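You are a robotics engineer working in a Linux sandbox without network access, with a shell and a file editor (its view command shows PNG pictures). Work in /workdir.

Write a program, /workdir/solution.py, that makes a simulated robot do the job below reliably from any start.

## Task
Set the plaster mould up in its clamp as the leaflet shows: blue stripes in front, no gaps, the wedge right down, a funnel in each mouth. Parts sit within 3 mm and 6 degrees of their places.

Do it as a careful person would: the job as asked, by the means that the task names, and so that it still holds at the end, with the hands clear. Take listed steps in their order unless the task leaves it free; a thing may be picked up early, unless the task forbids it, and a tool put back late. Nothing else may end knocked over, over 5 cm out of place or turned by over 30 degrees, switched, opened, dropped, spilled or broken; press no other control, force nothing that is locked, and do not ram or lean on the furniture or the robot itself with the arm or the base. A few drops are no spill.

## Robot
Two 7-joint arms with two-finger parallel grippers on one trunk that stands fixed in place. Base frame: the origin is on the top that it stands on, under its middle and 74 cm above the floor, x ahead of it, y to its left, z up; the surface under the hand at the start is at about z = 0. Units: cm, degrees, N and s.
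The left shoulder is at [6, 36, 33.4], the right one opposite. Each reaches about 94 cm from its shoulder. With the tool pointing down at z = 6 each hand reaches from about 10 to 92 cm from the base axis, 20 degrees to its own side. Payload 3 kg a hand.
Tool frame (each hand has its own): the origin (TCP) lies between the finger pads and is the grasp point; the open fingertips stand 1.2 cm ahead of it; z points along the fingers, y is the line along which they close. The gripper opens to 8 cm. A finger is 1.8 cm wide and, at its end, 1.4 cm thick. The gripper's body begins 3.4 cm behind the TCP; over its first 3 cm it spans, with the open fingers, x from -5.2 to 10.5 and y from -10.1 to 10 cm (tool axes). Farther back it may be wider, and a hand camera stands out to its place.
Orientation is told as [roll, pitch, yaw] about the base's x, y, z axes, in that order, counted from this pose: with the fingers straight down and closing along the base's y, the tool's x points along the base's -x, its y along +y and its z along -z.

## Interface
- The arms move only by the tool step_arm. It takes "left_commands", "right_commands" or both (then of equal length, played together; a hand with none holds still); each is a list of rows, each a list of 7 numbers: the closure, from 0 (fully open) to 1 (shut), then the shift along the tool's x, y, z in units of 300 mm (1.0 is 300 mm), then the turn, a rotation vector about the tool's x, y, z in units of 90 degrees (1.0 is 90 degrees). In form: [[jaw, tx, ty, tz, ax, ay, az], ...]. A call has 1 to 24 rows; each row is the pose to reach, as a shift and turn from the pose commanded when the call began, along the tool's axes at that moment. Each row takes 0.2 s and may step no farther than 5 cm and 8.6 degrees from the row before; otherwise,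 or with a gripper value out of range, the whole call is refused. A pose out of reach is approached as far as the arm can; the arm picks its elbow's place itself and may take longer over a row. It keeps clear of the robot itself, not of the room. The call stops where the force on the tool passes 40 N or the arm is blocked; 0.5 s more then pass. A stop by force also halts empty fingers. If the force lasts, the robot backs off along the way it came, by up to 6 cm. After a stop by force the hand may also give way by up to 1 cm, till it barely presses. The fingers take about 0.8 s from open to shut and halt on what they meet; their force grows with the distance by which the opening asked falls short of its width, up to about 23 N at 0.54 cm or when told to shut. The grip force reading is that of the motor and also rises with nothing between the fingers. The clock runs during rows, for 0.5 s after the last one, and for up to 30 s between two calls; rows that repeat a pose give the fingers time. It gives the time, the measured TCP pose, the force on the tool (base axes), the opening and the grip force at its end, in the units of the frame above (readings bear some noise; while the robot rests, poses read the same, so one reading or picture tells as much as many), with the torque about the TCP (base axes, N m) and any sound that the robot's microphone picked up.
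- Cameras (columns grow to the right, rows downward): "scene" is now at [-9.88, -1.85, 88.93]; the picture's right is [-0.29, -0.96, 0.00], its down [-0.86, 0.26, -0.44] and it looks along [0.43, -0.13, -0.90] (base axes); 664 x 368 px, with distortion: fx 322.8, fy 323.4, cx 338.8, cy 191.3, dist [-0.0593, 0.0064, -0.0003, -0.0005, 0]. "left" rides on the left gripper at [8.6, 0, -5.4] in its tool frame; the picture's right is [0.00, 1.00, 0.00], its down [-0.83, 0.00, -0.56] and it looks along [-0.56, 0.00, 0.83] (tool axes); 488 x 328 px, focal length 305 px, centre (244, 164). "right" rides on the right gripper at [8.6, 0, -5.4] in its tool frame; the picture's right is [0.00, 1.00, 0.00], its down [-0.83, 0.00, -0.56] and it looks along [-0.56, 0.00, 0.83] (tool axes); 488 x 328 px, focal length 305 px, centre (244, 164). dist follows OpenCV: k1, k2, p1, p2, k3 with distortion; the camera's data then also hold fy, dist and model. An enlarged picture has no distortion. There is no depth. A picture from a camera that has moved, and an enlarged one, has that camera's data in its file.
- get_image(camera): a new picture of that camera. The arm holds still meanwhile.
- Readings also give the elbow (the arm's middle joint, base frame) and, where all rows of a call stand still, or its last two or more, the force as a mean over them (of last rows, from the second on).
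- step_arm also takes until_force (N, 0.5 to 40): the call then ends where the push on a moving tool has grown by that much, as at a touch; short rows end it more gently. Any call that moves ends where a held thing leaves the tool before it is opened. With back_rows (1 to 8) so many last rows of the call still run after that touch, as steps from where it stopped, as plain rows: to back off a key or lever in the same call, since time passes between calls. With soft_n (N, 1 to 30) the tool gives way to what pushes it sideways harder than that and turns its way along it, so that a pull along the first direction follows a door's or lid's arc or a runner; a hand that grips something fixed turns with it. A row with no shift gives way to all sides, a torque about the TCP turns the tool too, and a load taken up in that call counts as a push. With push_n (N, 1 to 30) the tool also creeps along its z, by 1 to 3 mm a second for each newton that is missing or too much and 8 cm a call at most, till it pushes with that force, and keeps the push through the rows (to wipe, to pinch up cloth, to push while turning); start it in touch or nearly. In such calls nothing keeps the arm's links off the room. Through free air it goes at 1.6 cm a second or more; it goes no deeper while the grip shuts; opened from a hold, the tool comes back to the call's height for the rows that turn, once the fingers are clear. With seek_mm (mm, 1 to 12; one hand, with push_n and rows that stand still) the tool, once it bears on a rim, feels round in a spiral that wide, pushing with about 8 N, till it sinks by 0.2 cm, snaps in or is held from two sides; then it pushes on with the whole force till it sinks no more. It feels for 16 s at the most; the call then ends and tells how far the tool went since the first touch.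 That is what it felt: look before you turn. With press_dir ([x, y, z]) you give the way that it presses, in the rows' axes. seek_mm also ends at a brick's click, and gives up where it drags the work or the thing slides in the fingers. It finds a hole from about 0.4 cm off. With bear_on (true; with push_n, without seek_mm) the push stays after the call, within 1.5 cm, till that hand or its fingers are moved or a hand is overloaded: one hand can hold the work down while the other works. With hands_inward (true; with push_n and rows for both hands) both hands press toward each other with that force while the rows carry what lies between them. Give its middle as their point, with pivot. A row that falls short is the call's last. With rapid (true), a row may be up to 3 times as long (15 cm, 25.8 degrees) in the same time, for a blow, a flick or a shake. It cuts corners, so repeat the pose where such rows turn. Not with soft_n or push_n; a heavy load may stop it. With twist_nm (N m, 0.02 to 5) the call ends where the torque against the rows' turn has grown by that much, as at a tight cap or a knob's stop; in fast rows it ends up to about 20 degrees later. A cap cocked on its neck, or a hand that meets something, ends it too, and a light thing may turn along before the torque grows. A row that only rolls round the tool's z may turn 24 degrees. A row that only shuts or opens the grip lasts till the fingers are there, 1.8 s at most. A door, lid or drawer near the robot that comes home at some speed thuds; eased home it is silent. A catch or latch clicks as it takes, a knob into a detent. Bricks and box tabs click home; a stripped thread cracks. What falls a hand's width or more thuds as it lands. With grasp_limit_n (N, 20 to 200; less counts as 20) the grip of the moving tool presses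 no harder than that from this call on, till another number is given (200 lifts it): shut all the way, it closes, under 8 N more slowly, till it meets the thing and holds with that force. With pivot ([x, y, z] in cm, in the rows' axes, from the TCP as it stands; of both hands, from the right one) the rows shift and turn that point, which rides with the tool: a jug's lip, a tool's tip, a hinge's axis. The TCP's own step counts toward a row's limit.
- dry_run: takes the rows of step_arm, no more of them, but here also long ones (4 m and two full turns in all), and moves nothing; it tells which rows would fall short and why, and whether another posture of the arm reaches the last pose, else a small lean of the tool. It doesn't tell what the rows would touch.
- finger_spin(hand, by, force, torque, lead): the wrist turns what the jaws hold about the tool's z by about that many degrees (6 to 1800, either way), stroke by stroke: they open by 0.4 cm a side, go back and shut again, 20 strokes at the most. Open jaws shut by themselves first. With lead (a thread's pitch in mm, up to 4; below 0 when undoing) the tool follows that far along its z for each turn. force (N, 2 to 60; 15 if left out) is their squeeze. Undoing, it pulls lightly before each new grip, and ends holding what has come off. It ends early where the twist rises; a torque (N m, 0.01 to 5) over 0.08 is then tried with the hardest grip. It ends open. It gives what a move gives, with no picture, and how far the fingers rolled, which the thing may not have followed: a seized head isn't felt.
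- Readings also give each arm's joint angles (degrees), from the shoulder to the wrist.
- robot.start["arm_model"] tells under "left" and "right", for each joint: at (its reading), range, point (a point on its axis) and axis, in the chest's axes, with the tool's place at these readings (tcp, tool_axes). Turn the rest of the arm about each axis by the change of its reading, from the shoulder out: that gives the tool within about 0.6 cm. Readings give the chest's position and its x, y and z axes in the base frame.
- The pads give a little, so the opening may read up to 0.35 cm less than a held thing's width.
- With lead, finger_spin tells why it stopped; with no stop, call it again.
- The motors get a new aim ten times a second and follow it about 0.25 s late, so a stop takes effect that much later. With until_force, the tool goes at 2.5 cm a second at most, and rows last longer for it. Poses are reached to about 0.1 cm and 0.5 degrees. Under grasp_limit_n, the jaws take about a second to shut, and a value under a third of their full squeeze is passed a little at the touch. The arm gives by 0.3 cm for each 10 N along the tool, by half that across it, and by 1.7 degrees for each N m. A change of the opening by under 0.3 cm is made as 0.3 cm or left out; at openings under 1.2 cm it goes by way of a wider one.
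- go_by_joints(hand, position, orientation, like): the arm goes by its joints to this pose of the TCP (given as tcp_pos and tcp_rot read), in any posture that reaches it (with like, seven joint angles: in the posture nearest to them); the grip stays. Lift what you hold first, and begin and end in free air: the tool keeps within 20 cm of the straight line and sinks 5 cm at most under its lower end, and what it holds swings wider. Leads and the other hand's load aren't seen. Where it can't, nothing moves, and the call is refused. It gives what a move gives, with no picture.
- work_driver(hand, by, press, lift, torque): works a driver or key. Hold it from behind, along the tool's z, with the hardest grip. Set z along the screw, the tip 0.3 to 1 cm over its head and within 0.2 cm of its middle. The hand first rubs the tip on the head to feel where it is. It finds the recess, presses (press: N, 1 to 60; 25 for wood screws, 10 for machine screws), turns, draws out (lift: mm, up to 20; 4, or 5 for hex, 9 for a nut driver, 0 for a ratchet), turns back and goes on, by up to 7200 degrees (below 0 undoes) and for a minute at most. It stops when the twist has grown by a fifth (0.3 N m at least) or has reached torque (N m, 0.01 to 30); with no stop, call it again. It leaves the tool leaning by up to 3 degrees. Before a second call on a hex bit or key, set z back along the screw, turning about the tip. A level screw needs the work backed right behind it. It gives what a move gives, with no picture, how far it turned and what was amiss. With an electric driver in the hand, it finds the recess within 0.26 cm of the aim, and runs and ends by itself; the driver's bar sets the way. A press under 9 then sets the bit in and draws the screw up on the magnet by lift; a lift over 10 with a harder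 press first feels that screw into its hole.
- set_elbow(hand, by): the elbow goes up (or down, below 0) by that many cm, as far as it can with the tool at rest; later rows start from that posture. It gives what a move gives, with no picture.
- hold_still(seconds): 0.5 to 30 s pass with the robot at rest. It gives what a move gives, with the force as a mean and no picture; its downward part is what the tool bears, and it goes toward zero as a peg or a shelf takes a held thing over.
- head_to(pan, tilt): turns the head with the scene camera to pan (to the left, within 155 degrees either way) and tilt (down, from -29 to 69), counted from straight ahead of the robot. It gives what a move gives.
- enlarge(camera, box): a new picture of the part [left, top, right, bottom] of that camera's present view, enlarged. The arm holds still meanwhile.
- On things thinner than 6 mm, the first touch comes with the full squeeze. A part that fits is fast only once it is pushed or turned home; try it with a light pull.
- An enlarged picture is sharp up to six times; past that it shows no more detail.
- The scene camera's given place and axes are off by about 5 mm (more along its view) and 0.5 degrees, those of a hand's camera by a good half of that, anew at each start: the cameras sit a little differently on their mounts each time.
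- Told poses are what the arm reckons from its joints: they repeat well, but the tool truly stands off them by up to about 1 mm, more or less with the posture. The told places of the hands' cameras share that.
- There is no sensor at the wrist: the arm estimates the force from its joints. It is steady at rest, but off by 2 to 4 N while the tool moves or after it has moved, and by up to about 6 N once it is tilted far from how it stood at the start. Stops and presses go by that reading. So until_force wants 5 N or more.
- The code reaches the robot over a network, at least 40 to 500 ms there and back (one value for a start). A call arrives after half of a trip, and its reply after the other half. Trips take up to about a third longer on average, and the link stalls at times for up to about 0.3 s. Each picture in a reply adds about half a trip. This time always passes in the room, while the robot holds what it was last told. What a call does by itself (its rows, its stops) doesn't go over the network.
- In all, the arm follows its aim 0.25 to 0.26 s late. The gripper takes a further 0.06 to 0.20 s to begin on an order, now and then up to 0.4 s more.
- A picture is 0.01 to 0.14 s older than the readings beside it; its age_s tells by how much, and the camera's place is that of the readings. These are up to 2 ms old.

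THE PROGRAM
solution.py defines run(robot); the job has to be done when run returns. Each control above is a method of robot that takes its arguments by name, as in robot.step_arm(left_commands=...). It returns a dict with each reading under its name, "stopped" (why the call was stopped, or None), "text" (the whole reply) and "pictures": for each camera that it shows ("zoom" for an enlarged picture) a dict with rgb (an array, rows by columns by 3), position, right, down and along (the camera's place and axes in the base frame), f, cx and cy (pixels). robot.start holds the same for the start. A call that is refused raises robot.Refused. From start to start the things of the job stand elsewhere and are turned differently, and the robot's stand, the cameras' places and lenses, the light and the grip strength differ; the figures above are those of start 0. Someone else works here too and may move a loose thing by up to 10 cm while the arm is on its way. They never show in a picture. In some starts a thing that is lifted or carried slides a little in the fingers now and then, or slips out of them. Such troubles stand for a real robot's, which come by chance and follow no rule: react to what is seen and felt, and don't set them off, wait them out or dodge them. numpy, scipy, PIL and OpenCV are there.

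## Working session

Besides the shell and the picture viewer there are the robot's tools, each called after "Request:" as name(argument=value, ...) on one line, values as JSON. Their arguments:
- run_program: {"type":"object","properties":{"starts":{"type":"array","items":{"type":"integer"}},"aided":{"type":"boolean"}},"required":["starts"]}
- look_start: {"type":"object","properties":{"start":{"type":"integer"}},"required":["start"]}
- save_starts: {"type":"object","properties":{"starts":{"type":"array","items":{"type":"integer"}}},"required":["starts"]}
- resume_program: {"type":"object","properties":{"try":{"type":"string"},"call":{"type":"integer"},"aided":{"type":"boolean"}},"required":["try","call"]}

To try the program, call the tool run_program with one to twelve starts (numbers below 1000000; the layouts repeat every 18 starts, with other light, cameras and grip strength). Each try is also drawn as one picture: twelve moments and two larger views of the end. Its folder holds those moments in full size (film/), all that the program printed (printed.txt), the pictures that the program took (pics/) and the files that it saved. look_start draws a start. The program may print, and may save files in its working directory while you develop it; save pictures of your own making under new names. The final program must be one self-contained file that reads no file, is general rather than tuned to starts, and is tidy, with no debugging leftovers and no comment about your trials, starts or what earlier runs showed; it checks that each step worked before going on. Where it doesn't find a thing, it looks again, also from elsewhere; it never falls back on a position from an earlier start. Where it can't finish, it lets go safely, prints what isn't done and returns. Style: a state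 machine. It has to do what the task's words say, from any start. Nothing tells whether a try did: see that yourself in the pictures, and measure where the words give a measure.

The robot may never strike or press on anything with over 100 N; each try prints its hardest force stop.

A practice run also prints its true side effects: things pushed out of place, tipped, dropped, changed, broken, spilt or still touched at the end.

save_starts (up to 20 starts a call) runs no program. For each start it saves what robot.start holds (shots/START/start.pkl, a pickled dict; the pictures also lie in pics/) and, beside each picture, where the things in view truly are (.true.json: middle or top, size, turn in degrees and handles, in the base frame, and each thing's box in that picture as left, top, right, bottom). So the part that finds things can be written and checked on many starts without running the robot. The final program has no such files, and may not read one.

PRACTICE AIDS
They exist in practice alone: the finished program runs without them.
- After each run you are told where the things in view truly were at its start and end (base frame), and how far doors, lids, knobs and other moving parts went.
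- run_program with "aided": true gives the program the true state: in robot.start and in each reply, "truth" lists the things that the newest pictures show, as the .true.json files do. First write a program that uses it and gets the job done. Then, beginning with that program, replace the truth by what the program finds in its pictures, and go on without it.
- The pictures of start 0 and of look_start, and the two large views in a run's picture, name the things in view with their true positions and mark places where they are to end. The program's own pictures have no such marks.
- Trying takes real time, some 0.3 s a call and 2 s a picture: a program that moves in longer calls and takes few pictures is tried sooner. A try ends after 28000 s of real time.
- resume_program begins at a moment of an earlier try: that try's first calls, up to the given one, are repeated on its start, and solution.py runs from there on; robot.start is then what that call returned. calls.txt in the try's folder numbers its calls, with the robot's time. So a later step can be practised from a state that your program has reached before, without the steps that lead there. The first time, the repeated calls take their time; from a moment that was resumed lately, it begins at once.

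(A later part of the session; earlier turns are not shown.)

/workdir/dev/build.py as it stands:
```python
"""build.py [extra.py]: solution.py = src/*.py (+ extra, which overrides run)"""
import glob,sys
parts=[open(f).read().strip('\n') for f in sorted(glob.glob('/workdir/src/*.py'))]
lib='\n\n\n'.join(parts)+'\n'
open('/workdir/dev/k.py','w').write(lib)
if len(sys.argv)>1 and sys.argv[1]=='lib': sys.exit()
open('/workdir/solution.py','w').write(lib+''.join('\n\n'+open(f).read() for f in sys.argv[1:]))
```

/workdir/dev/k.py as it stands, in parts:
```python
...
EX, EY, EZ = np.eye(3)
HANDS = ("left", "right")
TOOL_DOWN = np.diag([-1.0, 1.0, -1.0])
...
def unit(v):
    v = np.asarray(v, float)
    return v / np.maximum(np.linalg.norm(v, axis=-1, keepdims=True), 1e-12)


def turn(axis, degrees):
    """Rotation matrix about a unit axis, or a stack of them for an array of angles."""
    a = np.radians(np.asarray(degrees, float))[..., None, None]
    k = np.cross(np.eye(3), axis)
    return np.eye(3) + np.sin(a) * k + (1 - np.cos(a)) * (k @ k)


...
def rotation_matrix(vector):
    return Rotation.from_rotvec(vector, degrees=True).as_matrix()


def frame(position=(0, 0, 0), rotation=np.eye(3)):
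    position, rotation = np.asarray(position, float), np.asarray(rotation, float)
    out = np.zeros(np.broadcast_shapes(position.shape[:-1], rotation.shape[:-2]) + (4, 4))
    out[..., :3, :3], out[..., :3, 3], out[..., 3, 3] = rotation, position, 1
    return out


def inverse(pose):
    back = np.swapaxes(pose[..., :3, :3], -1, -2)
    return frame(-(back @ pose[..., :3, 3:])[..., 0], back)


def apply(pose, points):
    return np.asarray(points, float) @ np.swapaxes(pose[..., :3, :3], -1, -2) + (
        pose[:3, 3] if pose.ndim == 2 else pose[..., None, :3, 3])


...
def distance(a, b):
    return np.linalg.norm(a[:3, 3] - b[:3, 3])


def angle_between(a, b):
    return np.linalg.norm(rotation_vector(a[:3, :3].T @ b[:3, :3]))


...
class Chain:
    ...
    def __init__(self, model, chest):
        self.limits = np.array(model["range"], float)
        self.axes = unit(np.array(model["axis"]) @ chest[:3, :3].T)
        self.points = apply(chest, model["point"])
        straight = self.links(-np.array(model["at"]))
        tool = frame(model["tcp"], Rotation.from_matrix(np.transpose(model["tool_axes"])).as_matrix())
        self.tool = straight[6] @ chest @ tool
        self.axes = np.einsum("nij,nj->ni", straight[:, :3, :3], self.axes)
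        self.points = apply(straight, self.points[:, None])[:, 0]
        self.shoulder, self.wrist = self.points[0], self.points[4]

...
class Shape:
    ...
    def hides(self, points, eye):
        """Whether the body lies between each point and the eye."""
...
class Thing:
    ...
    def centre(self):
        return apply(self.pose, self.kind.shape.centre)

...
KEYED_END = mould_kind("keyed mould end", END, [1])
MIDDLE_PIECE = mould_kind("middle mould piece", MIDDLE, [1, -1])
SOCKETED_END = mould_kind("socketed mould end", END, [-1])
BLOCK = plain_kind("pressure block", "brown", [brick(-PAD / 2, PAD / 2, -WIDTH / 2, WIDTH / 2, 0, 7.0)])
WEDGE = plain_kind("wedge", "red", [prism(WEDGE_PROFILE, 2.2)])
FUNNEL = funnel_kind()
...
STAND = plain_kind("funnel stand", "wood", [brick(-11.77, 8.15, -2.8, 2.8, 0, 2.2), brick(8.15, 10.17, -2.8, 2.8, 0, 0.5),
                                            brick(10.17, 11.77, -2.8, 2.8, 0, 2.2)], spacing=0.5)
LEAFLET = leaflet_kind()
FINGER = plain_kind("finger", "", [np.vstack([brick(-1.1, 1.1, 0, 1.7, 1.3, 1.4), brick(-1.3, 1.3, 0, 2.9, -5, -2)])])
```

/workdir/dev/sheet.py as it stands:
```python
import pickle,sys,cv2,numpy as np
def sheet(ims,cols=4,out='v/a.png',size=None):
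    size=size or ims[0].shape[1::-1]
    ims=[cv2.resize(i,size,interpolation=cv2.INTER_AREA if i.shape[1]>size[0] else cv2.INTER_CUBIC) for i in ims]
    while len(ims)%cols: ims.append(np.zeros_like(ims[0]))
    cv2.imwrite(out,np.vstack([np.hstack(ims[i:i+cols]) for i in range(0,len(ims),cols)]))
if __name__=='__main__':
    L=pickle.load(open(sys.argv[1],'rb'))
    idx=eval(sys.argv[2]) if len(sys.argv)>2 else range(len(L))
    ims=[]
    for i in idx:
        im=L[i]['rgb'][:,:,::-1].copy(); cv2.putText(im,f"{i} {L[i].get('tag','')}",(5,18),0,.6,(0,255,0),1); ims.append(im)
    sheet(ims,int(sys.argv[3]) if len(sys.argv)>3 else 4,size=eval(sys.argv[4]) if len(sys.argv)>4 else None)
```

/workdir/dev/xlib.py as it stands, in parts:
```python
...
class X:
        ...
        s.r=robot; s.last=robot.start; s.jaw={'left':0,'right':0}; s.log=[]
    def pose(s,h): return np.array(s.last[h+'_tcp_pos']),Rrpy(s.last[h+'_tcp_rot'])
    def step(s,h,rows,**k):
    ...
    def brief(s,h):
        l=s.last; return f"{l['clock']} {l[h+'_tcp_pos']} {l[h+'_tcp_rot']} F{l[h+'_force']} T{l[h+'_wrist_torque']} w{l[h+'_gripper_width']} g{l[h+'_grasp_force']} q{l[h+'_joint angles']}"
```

Request:
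run_program(starts=[19,20,21,23,24,25,26,27,29,31,32,34], aided=true)

```text
start 19: the program ran to its end; ended at 22 s after 28 calls; force stops 0; side effects: none; picture: runs/010_start19/film.png
truly, at the start (base frame, cm): keyed mould end middle [15.5, -5.4, 3.9], turned 35.0 degrees; middle mould piece middle [31.7, -32.9, 3.9], turned 130.0 degrees; middle mould piece middle [35.4, 22.2, 3.9], turned 25.0 degrees; middle mould piece middle [40.0, -37.0, 3.9], turned 99.0 degrees; socketed mould end middle [20.2, 26.0, 3.9], turned -2.0 degrees; pressure block middle [50.0, -34.8, 3.5], turned 111.0 degrees; red wedge middle [25.3, -24.0, 0.8], turned -178.0 degrees; slip funnel middle [25.8, 11.7, 2.0], turned 5.0 degrees; slip funnel middle [27.5, -2.1, 2.9], turned -90.0 degrees; slip funnel middle [27.5, -6.7, 2.9], turned -90.0 degrees; slip funnel middle [27.5, -11.3, 2.9], turned -90.0 degrees; leaflet middle [55.8, -4.1, 13.3], turned -85.0 degrees; large fountain dish middle [34.5, 49.5, 1.3], turned -90.0 degrees; middle fountain dish middle [48.5, 54.5, 1.3], turned -90.0 degrees; funnel stand middle [27.5, -6.7, 1.1], turned -90.0 degrees
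truly, at the end (base frame, cm): keyed mould end middle [15.5, -5.4, 3.9], turned 35.0 degrees; middle mould piece middle [31.7, -32.9, 3.9], turned 130.0 degrees; middle mould piece middle [35.4, 22.2, 3.9], turned 25.0 degrees; middle mould piece middle [40.0, -37.0, 3.9], turned 99.0 degrees; socketed mould end middle [20.2, 26.0, 3.9], turned -2.0 degrees; pressure block middle [50.0, -34.8, 3.5], turned 111.0 degrees; red wedge middle [25.3, -24.0, 0.8], turned -178.0 degrees; slip funnel middle [25.8, 11.7, 2.0], turned 5.0 degrees; slip funnel middle [27.5, -2.1, 2.9], turned -90.0 degrees; slip funnel middle [27.5, -6.7, 2.9], turned -90.0 degrees; slip funnel middle [27.5, -11.3, 2.9], turned -90.0 degrees

start 20: the program ran to its end; ended at 28 s after 28 calls; force stops 0; side effects: none; picture: runs/010_start20/film.png
truly, at the start (base frame, cm): keyed mould end middle [24.8, 24.3, 3.9], turned -155.0 degrees; middle mould piece middle [17.5, -21.7, 3.9], turned 170.0 degrees; middle mould piece middle [27.3, 33.1, 3.9], turned 73.0 degrees; middle mould piece middle [44.4, -31.9, 3.9], turned -137.0 degrees; socketed mould end middle [46.1, 20.4, 3.9], turned -1.0 degrees; pressure block middle [45.4, -1.7, 3.5], turned -11.0 degrees; red wedge middle [30.6, -8.4, 5.7], turned -69.0 degrees; slip funnel middle [23.9, 9.2, 2.9], turned -69.0 degrees; slip funnel middle [25.5, 4.9, 2.9], turned -69.0 degrees; slip funnel middle [27.1, 0.6, 2.9], turned -69.0 degrees; slip funnel middle [28.8, -3.7, 2.9], turned -69.0 degrees; leaflet middle [61.0, 6.6, 13.3], turned -87.0 degrees; large fountain dish middle [34.5, 59.5, 1.3], turned -90.0 degrees; middle fountain dish middle [48.5, 64.5, 1.3], turned -90.0 degrees; funnel stand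 middle [27.2, 0.6, 1.1], turned -69.0 degrees
truly, at the end (base frame, cm): keyed mould end middle [24.8, 24.3, 3.9], turned -155.0 degrees; middle mould piece middle [17.5, -21.7, 3.9], turned 170.0 degrees; middle mould piece middle [27.3, 33.1, 3.9], turned 73.0 degrees; middle mould piece middle [44.4, -31.9, 3.9], turned -137.0 degrees; socketed mould end middle [46.1, 20.4, 3.9], turned -1.0 degrees; pressure block middle [45.4, -1.7, 3.5], turned -11.0 degrees; red wedge middle [30.6, -8.4, 5.7], turned -69.0 degrees; slip funnel middle [23.9, 9.2, 2.9], turned -69.0 degrees; slip funnel middle [25.5, 4.9, 2.9], turned -69.0 degrees; slip funnel middle [27.1, 0.6, 2.9], turned -69.0 degrees; slip funnel middle [28.8, -3.7, 2.9], turned -69.0 degrees

start 21: the program ran to its end; ended at 25 s after 28 calls; force stops 0; side effects: none; picture: runs/010_start21/film.png
truly, at the start (base frame, cm): keyed mould end middle [24.3, 22.0, 3.9], turned -33.0 degrees; middle mould piece middle [32.5, -29.0, 3.9], turned 159.0 degrees; middle mould piece middle [44.4, 24.0, 3.9], turned 49.0 degrees; middle mould piece middle [45.5, -43.9, 3.9], turned -77.0 degrees; socketed mould end middle [40.9, 9.7, 3.9], turned 60.0 degrees; pressure block middle [49.6, -6.4, 3.5], turned -5.0 degrees; red wedge middle [27.5, -21.4, 5.7], turned -90.0 degrees; slip funnel middle [23.6, 5.6, 2.0], turned 39.0 degrees; slip funnel middle [27.5, -7.1, 2.9], turned -90.0 degrees; slip funnel middle [27.5, -11.7, 2.9], turned -90.0 degrees; slip funnel middle [27.5, -16.3, 2.9], turned -90.0 degrees; leaflet middle [62.9, -6.8, 13.3], turned -88.0 degrees; middle fountain dish middle [48.5, 49.5, 1.3], turned -90.0 degrees; large fountain dish middle [34.5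, 44.5, 1.3], turned -90.0 degrees; funnel stand middle [27.5, -11.8, 1.1], turned -90.0 degrees
truly, at the end (base frame, cm): keyed mould end middle [24.3, 22.0, 3.9], turned -33.0 degrees; middle mould piece middle [32.5, -29.0, 3.9], turned 159.0 degrees; middle mould piece middle [44.4, 24.0, 3.9], turned 49.0 degrees; middle mould piece middle [45.5, -43.9, 3.9], turned -77.0 degrees; socketed mould end middle [40.9, 9.7, 3.9], turned 60.0 degrees; pressure block middle [49.6, -6.4, 3.5], turned -5.0 degrees; red wedge middle [27.5, -21.4, 5.7], turned -90.0 degrees; slip funnel middle [23.6, 5.6, 2.0], turned 39.0 degrees; slip funnel middle [27.5, -7.1, 2.9], turned -90.0 degrees; slip funnel middle [27.5, -11.7, 2.9], turned -90.0 degrees; slip funnel middle [27.5, -16.3, 2.9], turned -90.0 degrees

start 23: the program ran to its end; ended at 22 s after 28 calls; force stops 0; side effects: none; picture: runs/010_start23/film.png
truly, at the start (base frame, cm): keyed mould end middle [45.9, 19.8, 3.9], turned -180.0 degrees; middle mould piece middle [16.8, -8.2, 3.9], turned -42.0 degrees; middle mould piece middle [49.7, 4.3, 3.9], turned -170.0 degrees; middle mould piece middle [47.7, -27.5, 3.9], turned -60.0 degrees; socketed mould end middle [49.6, -6.3, 3.9], turned 42.0 degrees; pressure block middle [38.4, -37.9, 3.5], turned 58.0 degrees; red wedge middle [30.8, -25.4, 0.8], turned 138.0 degrees; slip funnel middle [31.2, 11.3, 2.9], turned -96.0 degrees; slip funnel middle [30.7, 6.7, 2.9], turned -96.0 degrees; slip funnel middle [30.2, 2.1, 2.9], turned -96.0 degrees; slip funnel middle [29.7, -2.4, 2.9], turned -96.0 degrees; leaflet middle [64.3, 1.6, 13.3], turned -91.0 degrees; funnel stand middle [30.2, 2.1, 1.1], turned -96.0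 degrees
truly, at the end (base frame, cm): keyed mould end middle [45.9, 19.8, 3.9], turned -180.0 degrees; middle mould piece middle [16.8, -8.2, 3.9], turned -42.0 degrees; middle mould piece middle [49.7, 4.3, 3.9], turned -170.0 degrees; middle mould piece middle [47.7, -27.5, 3.9], turned -60.0 degrees; socketed mould end middle [49.6, -6.3, 3.9], turned 42.0 degrees; pressure block middle [38.4, -37.9, 3.5], turned 58.0 degrees; red wedge middle [30.8, -25.4, 0.8], turned 138.0 degrees; slip funnel middle [31.2, 11.3, 2.9], turned -96.0 degrees; slip funnel middle [30.7, 6.7, 2.9], turned -96.0 degrees; slip funnel middle [30.2, 2.1, 2.9], turned -96.0 degrees; slip funnel middle [29.7, -2.4, 2.9], turned -96.0 degrees

start 24: the program ran to its end; ended at 27 s after 28 calls; force stops 0; side effects: none; picture: runs/010_start24/film.png
truly, at the start (base frame, cm): keyed mould end middle [33.1, 15.3, 3.9], turned 29.0 degrees; middle mould piece middle [16.5, -17.9, 3.9], turned 76.0 degrees; middle mould piece middle [44.9, 28.7, 3.9], turned 30.0 degrees; middle mould piece middle [31.5, -35.2, 3.9], turned 13.0 degrees; socketed mould end middle [34.7, 25.7, 3.9], turned -151.0 degrees; pressure block middle [24.2, -46.4, 3.5], turned 152.0 degrees; red wedge middle [26.8, -24.4, 0.8], turned 52.0 degrees; slip funnel middle [24.9, 5.2, 2.9], turned -77.0 degrees; slip funnel middle [26.0, 0.7, 2.9], turned -77.0 degrees; slip funnel middle [27.0, -3.8, 2.9], turned -77.0 degrees; slip funnel middle [28.1, -8.3, 2.9], turned -77.0 degrees; leaflet middle [61.5, -18.4, 13.3], turned -100.0 degrees; middle fountain dish middle [48.5, 54.5, 1.3], turned -90.0 degrees; large fountain dish middle [34.5, 49.5, 1.3], turned -90.0 degrees;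 leaflet middle [64.9, 72.0, 13.3], turned -90.0 degrees
truly, at the end (base frame, cm): keyed mould end middle [33.1, 15.3, 3.9], turned 29.0 degrees; middle mould piece middle [16.5, -17.9, 3.9], turned 76.0 degrees; middle mould piece middle [44.9, 28.7, 3.9], turned 30.0 degrees; middle mould piece middle [31.5, -35.2, 3.9], turned 13.0 degrees; socketed mould end middle [34.7, 25.7, 3.9], turned -151.0 degrees; pressure block middle [24.2, -46.4, 3.5], turned 152.0 degrees; red wedge middle [26.8, -24.4, 0.8], turned 52.0 degrees; slip funnel middle [24.9, 5.2, 2.9], turned -77.0 degrees; slip funnel middle [26.0, 0.7, 2.9], turned -77.0 degrees; slip funnel middle [27.0, -3.8, 2.9], turned -77.0 degrees; slip funnel middle [28.1, -8.3, 2.9], turned -77.0 degrees

start 25: the program ran to its end; ended at 25 s after 28 calls; force stops 0; side effects: none; picture: runs/010_start25/film.png
truly, at the start (base frame, cm): keyed mould end middle [36.8, 12.5, 3.9], turned -173.0 degrees; middle mould piece middle [24.5, -3.4, 3.9], turned 9.0 degrees; middle mould piece middle [48.4, 4.0, 3.9], turned 44.0 degrees; middle mould piece middle [20.2, -38.8, 3.9], turned -8.0 degrees; socketed mould end middle [28.5, 24.7, 3.9], turned -97.0 degrees; pressure block middle [50.1, -26.0, 3.5], turned -106.0 degrees; red wedge middle [30.9, -35.0, 5.7], turned -87.0 degrees; slip funnel middle [29.6, 9.4, 2.0], turned -25.0 degrees; slip funnel middle [30.3, -20.8, 2.9], turned -87.0 degrees; slip funnel middle [30.5, -25.4, 2.9], turned -87.0 degrees; slip funnel middle [30.7, -30.0, 2.9], turned -87.0 degrees; leaflet middle [64.8, -7.2, 13.3], turned -90.0 degrees; funnel stand middle [30.5, -25.4, 1.1], turned -87.0 degrees
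truly, at the end (base frame, cm): keyed mould end middle [36.8, 12.5, 3.9], turned -173.0 degrees; middle mould piece middle [24.5, -3.4, 3.9], turned 9.0 degrees; middle mould piece middle [48.4, 4.0, 3.9], turned 44.0 degrees; middle mould piece middle [20.2, -38.8, 3.9], turned -8.0 degrees; socketed mould end middle [28.5, 24.7, 3.9], turned -97.0 degrees; pressure block middle [50.1, -26.0, 3.5], turned -106.0 degrees; red wedge middle [30.9, -35.0, 5.7], turned -87.0 degrees; slip funnel middle [29.6, 9.4, 2.0], turned -25.0 degrees; slip funnel middle [30.3, -20.8, 2.9], turned -87.0 degrees; slip funnel middle [30.5, -25.4, 2.9], turned -87.0 degrees; slip funnel middle [30.7, -30.0, 2.9], turned -87.0 degrees

start 26: the program ran to its end; ended at 27 s after 28 calls; force stops 0; side effects: none; picture: runs/010_start26/film.png
truly, at the start (base frame, cm): keyed mould end middle [20.6, -4.9, 3.9], turned 175.0 degrees; middle mould piece middle [28.7, -30.6, 3.9], turned 82.0 degrees; middle mould piece middle [21.1, 8.6, 3.9], turned 108.0 degrees; middle mould piece middle [44.2, -36.5, 3.9], turned 40.0 degrees; socketed mould end middle [50.6, -7.3, 3.9], turned -179.0 degrees; pressure block middle [18.9, -15.7, 3.5], turned 4.0 degrees; red wedge middle [26.1, -19.7, 3.0], turned 106.0 degrees; slip funnel middle [29.5, 0.9, 2.9], turned -95.0 degrees; slip funnel middle [29.1, -3.7, 2.9], turned -95.0 degrees; slip funnel middle [28.7, -8.3, 2.9], turned -95.0 degrees; slip funnel middle [28.5, -12.8, 2.9], turned -96.0 degrees; leaflet middle [65.2, -9.2, 13.3], turned -90.0 degrees; funnel stand middle [28.7, -8.3, 1.1], turned -95.0 degrees
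truly, at the end (base frame, cm): keyed mould end middle [20.6, -4.9, 3.9], turned 175.0 degrees; middle mould piece middle [28.7, -30.6, 3.9], turned 82.0 degrees; middle mould piece middle [21.1, 8.6, 3.9], turned 108.0 degrees; middle mould piece middle [44.2, -36.5, 3.9], turned 40.0 degrees; socketed mould end middle [50.6, -7.3, 3.9], turned -179.0 degrees; pressure block middle [18.9, -15.7, 3.5], turned 4.0 degrees; red wedge middle [26.1, -19.7, 3.0], turned 106.0 degrees; slip funnel middle [29.5, 0.9, 2.9], turned -95.0 degrees; slip funnel middle [29.1, -3.7, 2.9], turned -95.0 degrees; slip funnel middle [28.7, -8.3, 2.9], turned -95.0 degrees; slip funnel middle [28.5, -12.8, 2.9], turned -96.0 degrees

start 27: the program ran to its end; ended at 26 s after 28 calls; force stops 0; side effects: none; picture: runs/010_start27/film.png
truly, at the start (base frame, cm): keyed mould end middle [35.6, 12.7, 3.9], turned 36.0 degrees; middle mould piece middle [37.2, -34.4, 3.9], turned -2.0 degrees; middle mould piece middle [31.4, 20.8, 3.9], turned 114.0 degrees; middle mould piece middle [41.6, -20.2, 3.9], turned 3.0 degrees; socketed mould end middle [29.0, 3.9, 3.9], turned 100.0 degrees; pressure block middle [27.4, -34.9, 3.5], turned -158.0 degrees; red wedge middle [26.4, -24.0, 5.7], turned -78.0 degrees; slip funnel middle [21.3, 5.1, 2.0], turned -179.0 degrees; slip funnel middle [23.5, -10.0, 2.9], turned -78.0 degrees; slip funnel middle [24.4, -14.5, 2.9], turned -78.0 degrees; slip funnel middle [25.4, -19.0, 2.9], turned -78.0 degrees; leaflet middle [55.8, -2.9, 13.3], turned -91.0 degrees; funnel stand middle [24.4, -14.5, 1.1], turned -78.0 degrees
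truly, at the end (base frame, cm): keyed mould end middle [35.6, 12.7, 3.9], turned 36.0 degrees; middle mould piece middle [37.2, -34.4, 3.9], turned -2.0 degrees; middle mould piece middle [31.4, 20.8, 3.9], turned 114.0 degrees; middle mould piece middle [41.6, -20.2, 3.9], turned 3.0 degrees; socketed mould end middle [29.0, 3.9, 3.9], turned 100.0 degrees; pressure block middle [27.4, -34.9, 3.5], turned -158.0 degrees; red wedge middle [26.4, -24.0, 5.7], turned -78.0 degrees; slip funnel middle [21.3, 5.1, 2.0], turned -179.0 degrees; slip funnel middle [23.5, -10.0, 2.9], turned -78.0 degrees; slip funnel middle [24.4, -14.5, 2.9], turned -78.0 degrees; slip funnel middle [25.4, -19.0, 2.9], turned -78.0 degrees

start 29: the program ran to its end; ended at 31 s after 28 calls; force stops 0; side effects: none; picture: runs/010_start29/film.png
truly, at the start (base frame, cm): keyed mould end middle [25.4, 18.7, 3.9], turned -47.0 degrees; middle mould piece middle [40.6, -16.8, 3.9], turned 179.0 degrees; middle mould piece middle [9.0, 8.1, 3.9], turned -146.0 degrees; middle mould piece middle [38.7, -30.8, 3.9], turned 22.0 degrees; socketed mould end middle [39.4, 24.7, 3.9], turned -160.0 degrees; pressure block middle [16.6, -18.5, 3.5], turned 164.0 degrees; red wedge middle [20.6, -9.9, 5.7], turned -106.0 degrees; slip funnel middle [25.9, 8.3, 2.9], turned -106.0 degrees; slip funnel middle [24.6, 3.8, 2.9], turned -106.0 degrees; slip funnel middle [23.3, -0.6, 2.9], turned -106.0 degrees; slip funnel middle [22.0, -5.0, 2.9], turned -106.0 degrees; leaflet middle [62.4, 11.6, 13.3], turned -97.0 degrees; middle fountain dish middle [48.5, 64.5, 1.3], turned -90.0 degrees; large fountain dish middle [34.5, 59.5, 1.3], turned -90.0 degrees
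truly, at the end (base frame, cm): keyed mould end middle [25.4, 18.7, 3.9], turned -47.0 degrees; middle mould piece middle [40.6, -16.8, 3.9], turned 179.0 degrees; middle mould piece middle [9.0, 8.1, 3.9], turned -146.0 degrees; middle mould piece middle [38.7, -30.8, 3.9], turned 22.0 degrees; socketed mould end middle [39.4, 24.7, 3.9], turned -160.0 degrees; pressure block middle [16.6, -18.5, 3.5], turned 164.0 degrees; red wedge middle [20.6, -9.9, 5.7], turned -106.0 degrees; slip funnel middle [25.9, 8.3, 2.9], turned -106.0 degrees; slip funnel middle [24.6, 3.8, 2.9], turned -106.0 degrees; slip funnel middle [23.3, -0.6, 2.9], turned -106.0 degrees; slip funnel middle [22.0, -5.0, 2.9], turned -106.0 degrees

start 31: the program ran to its end; ended at 25 s after 28 calls; force stops 0; side effects: none; picture: runs/010_start31/film.png
truly, at the start (base frame, cm): keyed mould end middle [47.5, -0.2, 3.9], turned -97.0 degrees; middle mould piece middle [16.3, -8.4, 3.9], turned 58.0 degrees; middle mould piece middle [36.1, 17.4, 3.9], turned 158.0 degrees; middle mould piece middle [57.2, -42.2, 3.9], turned -141.0 degrees; socketed mould end middle [47.7, 13.3, 3.9], turned 170.0 degrees; pressure block middle [44.7, -29.6, 3.5], turned -151.0 degrees; red wedge middle [33.1, -27.5, 0.8], turned -164.0 degrees; slip funnel middle [27.5, 8.1, 2.0], turned 106.0 degrees; slip funnel middle [29.0, -8.2, 2.9], turned -83.0 degrees; slip funnel middle [29.6, -12.7, 2.9], turned -83.0 degrees; slip funnel middle [30.2, -17.3, 2.9], turned -83.0 degrees; leaflet middle [62.1, -1.8, 13.3], turned -90.0 degrees; funnel stand middle [29.6, -12.8, 1.1], turned -83.0 degrees
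truly, at the end (base frame, cm): keyed mould end middle [47.5, -0.2, 3.9], turned -97.0 degrees; middle mould piece middle [16.3, -8.4, 3.9], turned 58.0 degrees; middle mould piece middle [36.1, 17.4, 3.9], turned 158.0 degrees; middle mould piece middle [57.2, -42.2, 3.9], turned -141.0 degrees; socketed mould end middle [47.7, 13.3, 3.9], turned 170.0 degrees; pressure block middle [44.7, -29.6, 3.5], turned -151.0 degrees; red wedge middle [33.1, -27.5, 0.8], turned -164.0 degrees; slip funnel middle [27.5, 8.1, 2.0], turned 106.0 degrees; slip funnel middle [29.0, -8.2, 2.9], turned -83.0 degrees; slip funnel middle [29.6, -12.7, 2.9], turned -83.0 degrees; slip funnel middle [30.2, -17.3, 2.9], turned -83.0 degrees

start 32: the program ran to its end; ended at 23 s after 28 calls; force stops 0; side effects: none; picture: runs/010_start32/film.png
truly, at the start (base frame, cm): keyed mould end middle [38.6, 13.6, 3.9], turned -125.0 degrees; middle mould piece middle [14.0, -20.9, 3.9], turned -161.0 degrees; middle mould piece middle [11.0, -6.0, 3.9], turned 174.0 degrees; middle mould piece middle [31.0, -37.4, 3.9], turned -60.0 degrees; socketed mould end middle [14.4, 1.2, 3.9], turned 71.0 degrees; pressure block middle [22.4, -27.3, 3.5], turned -79.0 degrees; red wedge middle [23.5, -16.3, 5.7], turned -89.0 degrees; slip funnel middle [15.8, 7.7, 2.0], turned -79.0 degrees; slip funnel middle [23.3, -2.1, 2.9], turned -89.0 degrees; slip funnel middle [23.4, -6.7, 2.9], turned -89.0 degrees; slip funnel middle [23.4, -11.3, 2.9], turned -89.0 degrees; leaflet middle [55.7, -14.9, 13.3], turned -92.0 degrees; funnel stand middle [23.4, -6.7, 1.1], turned -89.0 degrees
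truly, at the end (base frame, cm): keyed mould end middle [38.6, 13.6, 3.9], turned -125.0 degrees; middle mould piece middle [14.0, -20.9, 3.9], turned -161.0 degrees; middle mould piece middle [11.0, -6.0, 3.9], turned 174.0 degrees; middle mould piece middle [31.0, -37.4, 3.9], turned -60.0 degrees; socketed mould end middle [14.4, 1.2, 3.9], turned 71.0 degrees; pressure block middle [22.4, -27.3, 3.5], turned -79.0 degrees; red wedge middle [23.5, -16.3, 5.7], turned -89.0 degrees; slip funnel middle [15.8, 7.7, 2.0], turned -79.0 degrees; slip funnel middle [23.3, -2.1, 2.9], turned -89.0 degrees; slip funnel middle [23.4, -6.7, 2.9], turned -89.0 degrees; slip funnel middle [23.4, -11.3, 2.9], turned -89.0 degrees

start 34: the program ran to its end; ended at 30 s after 28 calls; force stops 0; side effects: none; picture: runs/010_start34/film.png
truly, at the start (base frame, cm): keyed mould end middle [48.9, 21.2, 3.9], turned 131.0 degrees; middle mould piece middle [28.3, -40.7, 3.9], turned -132.0 degrees; middle mould piece middle [24.9, 15.3, 3.9], turned 175.0 degrees; middle mould piece middle [48.4, -27.7, 3.9], turned 56.0 degrees; socketed mould end middle [49.5, 10.9, 3.9], turned -20.0 degrees; pressure block middle [18.0, -13.1, 3.5], turned 30.0 degrees; red wedge middle [21.1, -24.3, 0.8], turned 176.0 degrees; slip funnel middle [23.6, 8.8, 1.4], turned 60.0 degrees; slip funnel middle [26.4, -1.8, 2.9], turned -84.0 degrees; slip funnel middle [26.9, -6.4, 2.9], turned -84.0 degrees; slip funnel middle [27.4, -11.0, 2.9], turned -84.0 degrees; leaflet middle [64.2, -8.8, 13.3], turned -90.0 degrees; funnel stand middle [26.9, -6.4, 1.1], turned -84.0 degrees
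truly, at the end (base frame, cm): keyed mould end middle [48.9, 21.2, 3.9], turned 131.0 degrees; middle mould piece middle [28.3, -40.7, 3.9], turned -132.0 degrees; middle mould piece middle [24.9, 15.3, 3.9], turned 175.0 degrees; middle mould piece middle [48.4, -27.7, 3.9], turned 56.0 degrees; socketed mould end middle [49.5, 10.9, 3.9], turned -20.0 degrees; pressure block middle [18.0, -13.1, 3.5], turned 30.0 degrees; red wedge middle [21.1, -24.3, 0.8], turned 176.0 degrees; slip funnel middle [23.6, 8.8, 1.4], turned 60.0 degrees; slip funnel middle [26.4, -1.8, 2.9], turned -84.0 degrees; slip funnel middle [26.9, -6.4, 2.9], turned -84.0 degrees; slip funnel middle [27.4, -11.0, 2.9], turned -84.0 degrees
```

```bash
cd /workdir && cat > src/40_vision.py <<'EOF'
# ---------------------------------------------------------------- pictures and pose fitting

# Each paint as (log red/green, log blue/green) counted from the table's, with the spread of both.
PAINTS = {
    "cream": ((-0.21, 0.11), (0.12, 0.17)),
    "paper": ((-0.25, 0.19), (0.12, 0.14)),
    "slate": ((-0.43, 0.35), (0.18, 0.18)),
    "wood": ((-0.02, -0.30), (0.13, 0.22)),
    "brown": ((0.25, -0.18), (0.19, 0.25)),
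    "red": ((0.90, 0.10), (0.50, 0.35)),
    "yellow": ((-0.02, -1.45), (0.25, 1.00)),
    "blue": ((-0.80, 0.75), (0.42, 0.48)),
}
UPRIGHT_ONLY = (5.0, 5.0, 0.001, 0.01, 0.01, 45.0)
ANY_WAY = (5.0, 5.0, 2.0, 15.0, 15.0, 45.0)
MOUNT_SPREAD = (0.3, 0.3, 0.4, 0.35, 0.35, 0.35)


def twisted(twist):
    return frame(twist[:3], rotation_matrix(twist[3:]))


def tint(rgb):
    logs = np.log(rgb + 4.0)
    return logs[..., ::2] - logs[..., 1:2]


@dataclass
class Eye:
    """What is learnt about one camera: how it truly sits on its mount, and the tint the table has for it."""
    mount: np.ndarray = field(default_factory=lambda: np.zeros(6))
    table: np.ndarray = None
    calibrated: bool = False


class View:
    """One picture without distortion, or several enlargements of the same sight pasted together."""

    def __init__(self, eye, pictures, fingers=()):
        first = pictures[0]
        self.eye, self.fingers = eye, list(fingers)
        self.told = frame(first["position"], Rotation.from_matrix(
            np.transpose([first["right"], first["down"], first["along"]])).as_matrix())
        self.focal = max(picture["f"] for picture in pictures)
        self.middle = np.array([first["cx"], first["cy"]]) * self.focal / first["f"]
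        self.size = (np.array(first["rgb"].shape[1::-1]) * self.focal / first["f"]).astype(int)
        image = np.zeros((*self.size[::-1], 3), np.uint8)
        for picture in pictures:
            scale = self.focal / picture["f"]
            corner = self.middle - scale * np.array([picture["cx"], picture["cy"]]) + (scale - 1) / 2
            cv2.warpAffine(np.ascontiguousarray(picture["rgb"]), np.c_[scale * np.eye(2), corner], tuple(self.size),
                           image, cv2.INTER_LINEAR, cv2.BORDER_TRANSPARENT)
        self.image = cv2.GaussianBlur(image.astype(np.float32), (0, 0), 0.7)
        if eye.table is None:
            ground = np.stack(np.meshgrid(np.arange(10, 46), np.arange(-60, 61), [0]), -1).reshape(-1, 3)
            eye.table = np.median(tint(self.colours(self.project(ground[self.shows(ground)]))), axis=0)

    @property
    def pose(self):
        return self.told @ twisted(self.eye.mount)

    def project(self, points):
        local = apply(inverse(self.pose), points)
        return self.middle + self.focal * local[..., :2] / np.maximum(local[..., 2:], 0.01)

    def shows(self, points, margin=4):
        pixels = self.project(points)
        return ((pixels > margin) & (pixels < self.size - margin)).all(-1)

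    def colours(self, pixels):
        if pixels.size == 0:
            return np.zeros((*pixels.shape[:-1], 3))
        grid = (pixels - 0.5).astype(np.float32).reshape(len(pixels), -1, 2)
        found = cv2.remap(self.image, grid, None, cv2.INTER_LINEAR, borderMode=cv2.BORDER_REPLICATE)
        return found.reshape(*pixels.shape[:-1], 3)

    def painted(self, colours, paint):
        middle, spread = PAINTS[paint]
        return (((tint(colours) - self.eye.table - middle) / spread) ** 2).sum(-1) < 1

    def sees(self, points, cover):
        """Which points lie in the picture with none of the given things in front of them."""
        seen = self.shows(points)
        eye = self.pose[:3, 3]
        for thing in [*cover, *self.fingers]:
            if seen.any():
                back = inverse(thing.pose)
                seen[seen] = ~thing.kind.shape.hides(apply(back, points[seen]), apply(back, eye))
        return seen

    def outline(self, thing, cover):
        """Indices of the thing's edge points that should show as edges."""
        shape = thing.kind.shape
        sight = unit(apply(inverse(thing.pose), self.pose[:3, 3]) - shape.points)
        facing = np.einsum("nij,nj->ni", shape.normals, sight)
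        rim = facing.prod(1) < 0
        chosen = np.flatnonzero(rim | (shape.sharp & (facing.min(1) > 0.12)))
        return chosen[self.sees(apply(thing.pose, shape.points[chosen]), [thing, *cover])]

    def find_edges(self, points, tangents, reach):
        """For each edge point: where the nearest clear edge lies within reach (cm), its normal and its contrast."""
        pixels = self.project(points)
        along = unit(self.project(points + 0.01 * tangents) - pixels)
        across = along[:, ::-1] * (-1, 1)
        span = max(2.0, reach * self.focal / np.linalg.norm(points.mean(0) - self.pose[:3, 3]))
        offsets = np.arange(-np.ceil(span) - 1.5, np.ceil(span) + 1.6, 0.5)
        line = pixels[:, None] + offsets[:, None] * across[:, None]
        profile = sum(self.colours(line + side * along[:, None]) for side in (-2, 0, 2)) / 3
        slope = np.linalg.norm(profile[:, 4:] - profile[:, :-4], axis=2) / np.sqrt(profile[:, 2:-2].mean(2) / 100 + 0.1)
        before, here, after, offsets = slope[:, :-2], slope[:, 1:-1], slope[:, 2:], offsets[3:-3]
        merit = ((here > before) & (here >= after)) * np.minimum(here, 30) * np.exp(-1.4 * (offsets / span) ** 2)
        best = np.arange(len(points)), merit.argmax(1)
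        fine = 0.25 * (before - after)[best] / np.minimum((before - 2 * here + after)[best], -1e-6)
        return pixels + (offsets[best[1]] + fine)[:, None] * across, across, here[best] * (merit[best] > 0), span


def fit(thing, views, cover=(), spread=UPRIGHT_ONLY, reaches=(0.8, 0.5, 0.3, 0.15), axes=np.eye(3), eye=None):
    """The thing moved so that its edges lie on those of the pictures.

    spread tells how freely it may shift and turn along the axes; a given eye has its mount fitted as well.
    """
    shape, start = thing.kind.shape, frame(thing.centre, axes)
    twist = np.zeros(6)
    stiffness = np.r_[spread, MOUNT_SPREAD if eye else np.full(6, 1e-6)] ** -2.0

    def moved():
        return Thing(thing.kind, start @ twisted(twist) @ inverse(start) @ thing.pose)

    for reach in reaches:
        now, matches = moved(), []
        for view in views:
            chosen = view.outline(now, cover)
            if len(chosen):
                found = view.find_edges(apply(now.pose, shape.points[chosen]), shape.tangents[chosen] @ now.pose[:3, :3].T, reach)
                matches.append((view, chosen, *found))
        for _ in range(3):
            now, normal = moved(), np.diag(stiffness)
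            pull = stiffness * np.r_[twist, eye.mount if eye else np.zeros(6)]
            for view, chosen, pixels, across, contrast, span in matches:
                points = apply(now.pose, shape.points[chosen])
                local = apply(inverse(view.pose), points)
                misses = ((view.project(points) - pixels) * across).sum(1)
                slope = np.c_[across, -(across * local[:, :2]).sum(1) / local[:, 2]] * view.focal / local[:, 2:]
                in_axes = slope @ view.pose[:3, :3].T @ axes
                jacobian = np.c_[in_axes, np.radians(np.cross((points - now.centre) @ axes, in_axes)),
                                 -slope, -np.radians(np.cross(local, slope))]
                weights = np.clip((contrast - 6) / 20, 0, 1) / (1 + (misses / max(0.6, span / 4)) ** 2) / 2
                normal += jacobian.T @ (weights[:, None] * jacobian)
                pull += jacobian.T @ (weights * misses)
            step = np.linalg.solve(normal, -pull)
            twist = twist + step[:6]
            if eye:
                eye.mount = eye.mount + step[6:]
    return moved()


@dataclass
class Evidence:
    """How a supposed thing agrees with pictures: shares of its edges found, of its skin in its paint, and in sight."""
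    edges: float
    paint: float
    in_sight: float

    @property
    def score(self):
        return self.edges * min(1.0, self.paint / 0.7) * min(1.0, self.in_sight / 0.5) ** 0.5


def edges_found(thing, view, chosen, slack=0.08):
    if not len(chosen):
        return np.zeros(0)
    points = apply(thing.pose, thing.kind.shape.points[chosen])
    pixels, _, contrast, span = view.find_edges(points, thing.kind.shape.tangents[chosen] @ thing.pose[:3, :3].T, 2 * slack)
    return np.clip((contrast - 5) / 8, 0, 1) * (np.linalg.norm(pixels - view.project(points), axis=1) < max(1.2, span / 2))


def evidence(thing, view, cover=()):
    shape = thing.kind.shape
    facing = (shape.skin_normals * unit(apply(inverse(thing.pose), view.pose[:3, 3]) - shape.skin)).sum(1)
    skin, weights = apply(thing.pose, shape.skin[facing > 0.15]), facing[facing > 0.15]
    own, seen = ~shape.hides(shape.skin[facing > 0.15], apply(inverse(thing.pose), view.pose[:3, 3])), view.sees(skin, cover)
    found = edges_found(thing, view, view.outline(thing, cover))
    if len(found) < 8 or not (own & seen).any():
        return Evidence(0.0, 0.0, 0.0)
    painted = view.painted(view.colours(view.project(skin[own & seen])), thing.kind.colour)
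    return Evidence(found.mean(), np.average(painted, weights=weights[own & seen]), np.average(seen[own], weights=weights[own]))
EOF
cat > dev/data.py <<'EOF'
import sys,glob,pickle,time; sys.path.insert(0,'/workdir/dev')
from k import *
from sheet import sheet
np.set_printoptions(precision=2,suppress=True,linewidth=170)
KN={'keyed mould end':KEYED_END,'middle mould piece':MIDDLE_PIECE,'socketed mould end':SOCKETED_END,'pressure block':BLOCK,'red wedge':WEDGE,'slip funnel':FUNNEL,'funnel stand':STAND,'leaflet':LEAFLET}
def truth_thing(t):
    k=KN.get(t['name'])
    if k is None: return None
    R=turn(EZ,t['yaw']); c=k.shape.centre.copy()
    if k in(KEYED_END,MIDDLE_PIECE): c[0]+=.15
    if k is LEAFLET: c=np.array([0,9.65,13.25])
    if t['tilt']>5:
        if k is WEDGE: R=R@turn(EY,t['tilt'])
        else: return None
    return Thing(k,frame(np.array(t['centre'])-R@c,R))
def truths(L):
    d={}
    for p in L:
        for t in p['truth'] or []:
            if not any(n==t['name'] and np.linalg.norm(np.subtract(c,t['centre']))<1 for n,c in d): d[(t['name'],tuple(t['centre']))]=t
    return list(d.values())
def fingers_of(p):
    r=p['read'];h=p['cam']
    T=frame(r[h+'_tcp_pos'],Rotation.from_euler('xyz',r[h+'_tcp_rot'],degrees=True).as_matrix()@TOOL_DOWN);w=r[h+'_gripper_width']
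    return [Thing(FINGER,T@frame(rotation=turn(EZ,a))@frame((0,w/2,0))) for a in(0,180)]
def survey(f):
    L=pickle.load(open(f,'rb')); eyes={h:Eye() for h in('scene',)+HANDS}
    return [View(eyes['scene'],L[:10])]+[View(eyes[p['cam']],[p],fingers_of(p)) for p in L[10:]],truths(L)
SURVEYS=sorted(glob.glob('/workdir/runs/009_*/log.pkl')+glob.glob('/workdir/runs/010_*/log.pkl'))
def draw(view,things,scale=1,labels=None,crop=None):
    im=cv2.resize(view.image[:,:,::-1].clip(0,255).astype('uint8'),None,fx=scale,fy=scale,interpolation=cv2.INTER_CUBIC)
    for i,t in enumerate(things):
        ch=view.outline(t,[o for o in things if o is not t]); ok=edges_found(t,view,ch)
        for u,o in zip(view.project(apply(t.pose,t.kind.shape.points[ch])),ok):
            cv2.circle(im,tuple(int(v) for v in (u*scale-.5)*8),7,(0,255,0) if o>.5 else (255,0,255),-1,cv2.LINE_AA,3)
        if labels and view.shows(t.centre): cv2.putText(im,labels[i],tuple(int(v) for v in view.project(t.centre)*scale),0,.5,(255,255,0),1,cv2.LINE_AA)
    if crop is not None:
        u=(view.project(np.array(crop,float))*scale).astype(int); a=u.min(0).clip(0); b=u.max(0); im=im[a[1]:b[1],a[0]:b[0]]
    return im
EOF
cat > dev/c1.py <<'EOF'
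from data import *
S={}
for f in SURVEYS:
    V,T=survey(f); th=[x for x in map(truth_thing,T) if x]
    out=[]
    for vi,v in enumerate(V):
        for t in th:
            cover=[o for o in th if o is not t]
            if not v.shows(t.centre): continue
            g=fit(t,[v],cover,reaches=(1.2,.8,.5,.3,.15)); e=evidence(g,v,cover)
            if e.in_sight<.6: continue
            S.setdefault(('ev',t.kind.name,vi>0),[]).append([e.edges,e.paint,distance(g.pose,t.pose),angle_between(g.pose,t.pose)])
            if e.edges<.55: continue
            sh=t.kind.shape;P=apply(g.pose,sh.skin);N=sh.skin_normals@g.pose[:3,:3].T
            ok=((N*unit(v.pose[:3,3]-P)).sum(1)>.2)&v.sees(P,[g]+cover)
            for top in(0,1):
                m=ok&((N[:,2]>.7)==top)
                if m.sum()>10: S.setdefault((t.kind.colour,top),[]).append(np.median(tint(v.colours(v.project(P[m])))-v.eye.table,axis=0))
        G=np.stack(np.meshgrid(np.arange(12,46.),np.arange(-40,25.),[0]),-1).reshape(-1,3);G=G[v.sees(G,th)]
        if len(G)>300: S.setdefault(('table',0),[]).extend((tint(v.colours(v.project(G)))-v.eye.table)[::20])
    print(f[-20:-8],[v.eye.table for v in V[::2]])
for k in sorted(S,key=str):
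    a=np.array(S[k]); print(k,len(a),*[np.percentile(a[:,i],[3,20,50,80,97]) for i in range(a.shape[1])])
EOF
python3 dev/build.py lib; cd dev; time python3 c1.py
```

```text
s/009_start0 [array([ 0.24, -0.29], dtype=float32), array([ 0.28, -0.32], dtype=float32), array([ 0.21, -0.25], dtype=float32)]
s/009_start4 [array([ 0.19, -0.23], dtype=float32), array([ 0.18, -0.23], dtype=float32), array([ 0.19, -0.27], dtype=float32)]
/010_start19 [array([ 0.23, -0.26], dtype=float32), array([ 0.23, -0.29], dtype=float32), array([ 0.23, -0.27], dtype=float32)]
/010_start20 [array([ 0.16, -0.16], dtype=float32), array([ 0.15, -0.18], dtype=float32), array([ 0.17, -0.18], dtype=float32)]
/010_start21 [array([ 0.2 , -0.24], dtype=float32), array([ 0.19, -0.23], dtype=float32), array([ 0.27, -0.28], dtype=float32)]
/010_start23 [array([ 0.22, -0.28], dtype=float32), array([ 0.21, -0.28], dtype=float32), array([ 0.24, -0.25], dtype=float32)]
/010_start24 [array([ 0.22, -0.24], dtype=float32), array([ 0.21, -0.26], dtype=float32), array([ 0.16, -0.22], dtype=float32)]
/010_start25 [array([ 0.21, -0.26], dtype=float32), array([ 0.22, -0.27], dtype=float32), array([ 0.22, -0.26], dtype=float32)]
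/010_start26 [array([ 0.22, -0.24], dtype=float32), array([ 0.16, -0.24], dtype=float32), array([ 0.13, -0.2 ], dtype=float32)]
/010_start27 [array([ 0.19, -0.23], dtype=float32), array([ 0.23, -0.23], dtype=float32), array([ 0.22, -0.25], dtype=float32)]
/010_start29 [array([ 0.2 , -0.26], dtype=float32), array([ 0.24, -0.3 ], dtype=float32), array([ 0.23, -0.26], dtype=float32)]
/010_start31 [array([ 0.19, -0.23], dtype=float32), array([ 0.18, -0.24], dtype=float32), array([ 0.16, -0.21], dtype=float32)]
/010_start32 [array([ 0.18, -0.2 ], dtype=float32), array([ 0.18, -0.22], dtype=float32), array([ 0.12, -0.17], dtype=float32)]
/010_start34 [array([ 0.23, -0.23], dtype=float32), array([ 0.19, -0.22], dtype=float32), array([ 0.16, -0.19], dtype=float32)]
('brown', 0) 31 [0.27 0.32 0.38 0.48 0.53] [-0.53 -0.46 -0.41 -0.35 -0.3 ]
('brown', 1) 35 [0.12 0.13 0.15 0.16 0.18] [-0.14 -0.12 -0.11 -0.09 -0.07]
('cream', 0) 156 [-0.13 -0.11 -0.1  -0.08 -0.05] [0.   0.03 0.06 0.08 0.11]
('cream', 1) 187 [-0.2  -0.14 -0.13 -0.13 -0.12] [0.09 0.1  0.11 0.13 0.14]
('ev', 'funnel', False) 55 [0.38 0.67 0.82 0.93 0.98] [0.41 0.66 0.78 0.84 0.89] [0.11 0.27 0.4  0.55 0.74] [ 0.63  5.98 12.14 23.06 37.94]
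('ev', 'funnel', True) 124 [0.62 0.76 0.84 0.92 0.98] [0.7  0.79 0.85 0.89 0.94] [0.06 0.12 0.24 0.37 0.6 ] [ 0.33  4.78  8.84 14.45 34.7 ]
('ev', 'keyed mould end', False) 14 [0.36 0.86 0.92 0.96 0.99] [0.48 0.68 0.79 0.95 0.97] [0.11 0.2  0.57 0.83 0.97] [0.02 0.23 0.65 1.18 8.07]
('ev', 'keyed mould end', True) 28 [0.74 0.82 0.9  0.94 0.98] [0.42 0.55 0.81 0.97 1.  ] [0.14 0.2  0.36 0.48 0.74] [0.06 0.18 0.5  1.39 3.43]
('ev', 'leaflet', False) 1 [0.48 0.48 0.48 0.48 0.48] [0.76 0.76 0.76 0.76 0.76] [0.82 0.82 0.82 0.82 0.82] [2.79 2.79 2.79 2.79 2.79]
('ev', 'middle mould piece', False) 42 [0.23 0.82 0.87 0.94 0.98] [0.39 0.49 0.76 0.94 1.  ] [0.15 0.25 0.47 0.79 1.24] [0.03 0.2  0.44 0.87 1.25]
('ev', 'middle mould piece', True) 73 [0.72 0.83 0.89 0.96 0.99] [0.56 0.75 0.91 0.99 1.  ] [0.1  0.18 0.34 0.53 0.77] [0.04 0.28 0.49 1.09 1.79]
('ev', 'pressure block', False) 14 [0.59 0.73 0.88 0.92 0.93] [0.29 0.37 0.54 0.59 0.84] [0.25 0.47 0.56 0.8  1.14] [0.07 0.5  1.19 2.26 3.03]
('ev', 'pressure block', True) 22 [0.84 0.9  0.93 0.98 1.  ] [0.5  0.65 0.85 1.   1.  ] [0.09 0.14 0.35 0.51 0.71] [0.11 0.39 0.8  1.35 2.85]
('ev', 'socketed mould end', False) 14 [0.39 0.84 0.92 0.98 1.  ] [0.39 0.87 0.92 0.96 0.98] [0.14 0.24 0.6  0.88 1.18] [0.04 0.23 0.41 0.75 1.28]
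('ev', 'socketed mould end', True) 23 [0.77 0.83 0.92 0.96 1.  ] [0.48 0.57 0.88 0.97 1.  ] [0.15 0.24 0.36 0.53 0.64] [0.11 0.21 0.43 1.28 2.13]
('ev', 'wedge', False) 14 [0.76 0.8  0.89 0.97 0.99] [0.43 0.49 0.69 0.83 0.9 ] [0.29 0.38 0.52 0.82 1.1 ] [0.19 0.44 0.77 1.21 1.69]
('ev', 'wedge', True) 26 [0.65 0.93 0.95 1.   1.  ] [0.28 0.57 0.89 0.97 1.  ] [0.07 0.21 0.38 0.48 0.58] [0.06 0.39 0.65 1.11 3.45]
('red', 0) 29 [0.52 0.72 0.9  0.99 1.23] [-0.46 -0.35 -0.27 -0.18 -0.13]
('red', 1) 39 [0.44 0.47 0.52 0.57 0.64] [-0.03  0.    0.01  0.04  0.06]
('table', 0) 4255 [-0.25 -0.03 -0.    0.02  0.06] [-0.16 -0.03  0.01  0.04  0.25]
('yellow', 0) 154 [-0.02  0.03  0.07  0.09  0.14] [-1.23 -0.97 -0.76 -0.56 -0.37]
('yellow', 1) 170 [0.04 0.06 0.08 0.12 0.17] [-1.4  -1.27 -1.11 -0.96 -0.8 ]
real	0m10.660s
user	0m11.415s
sys	0m0.404s
```

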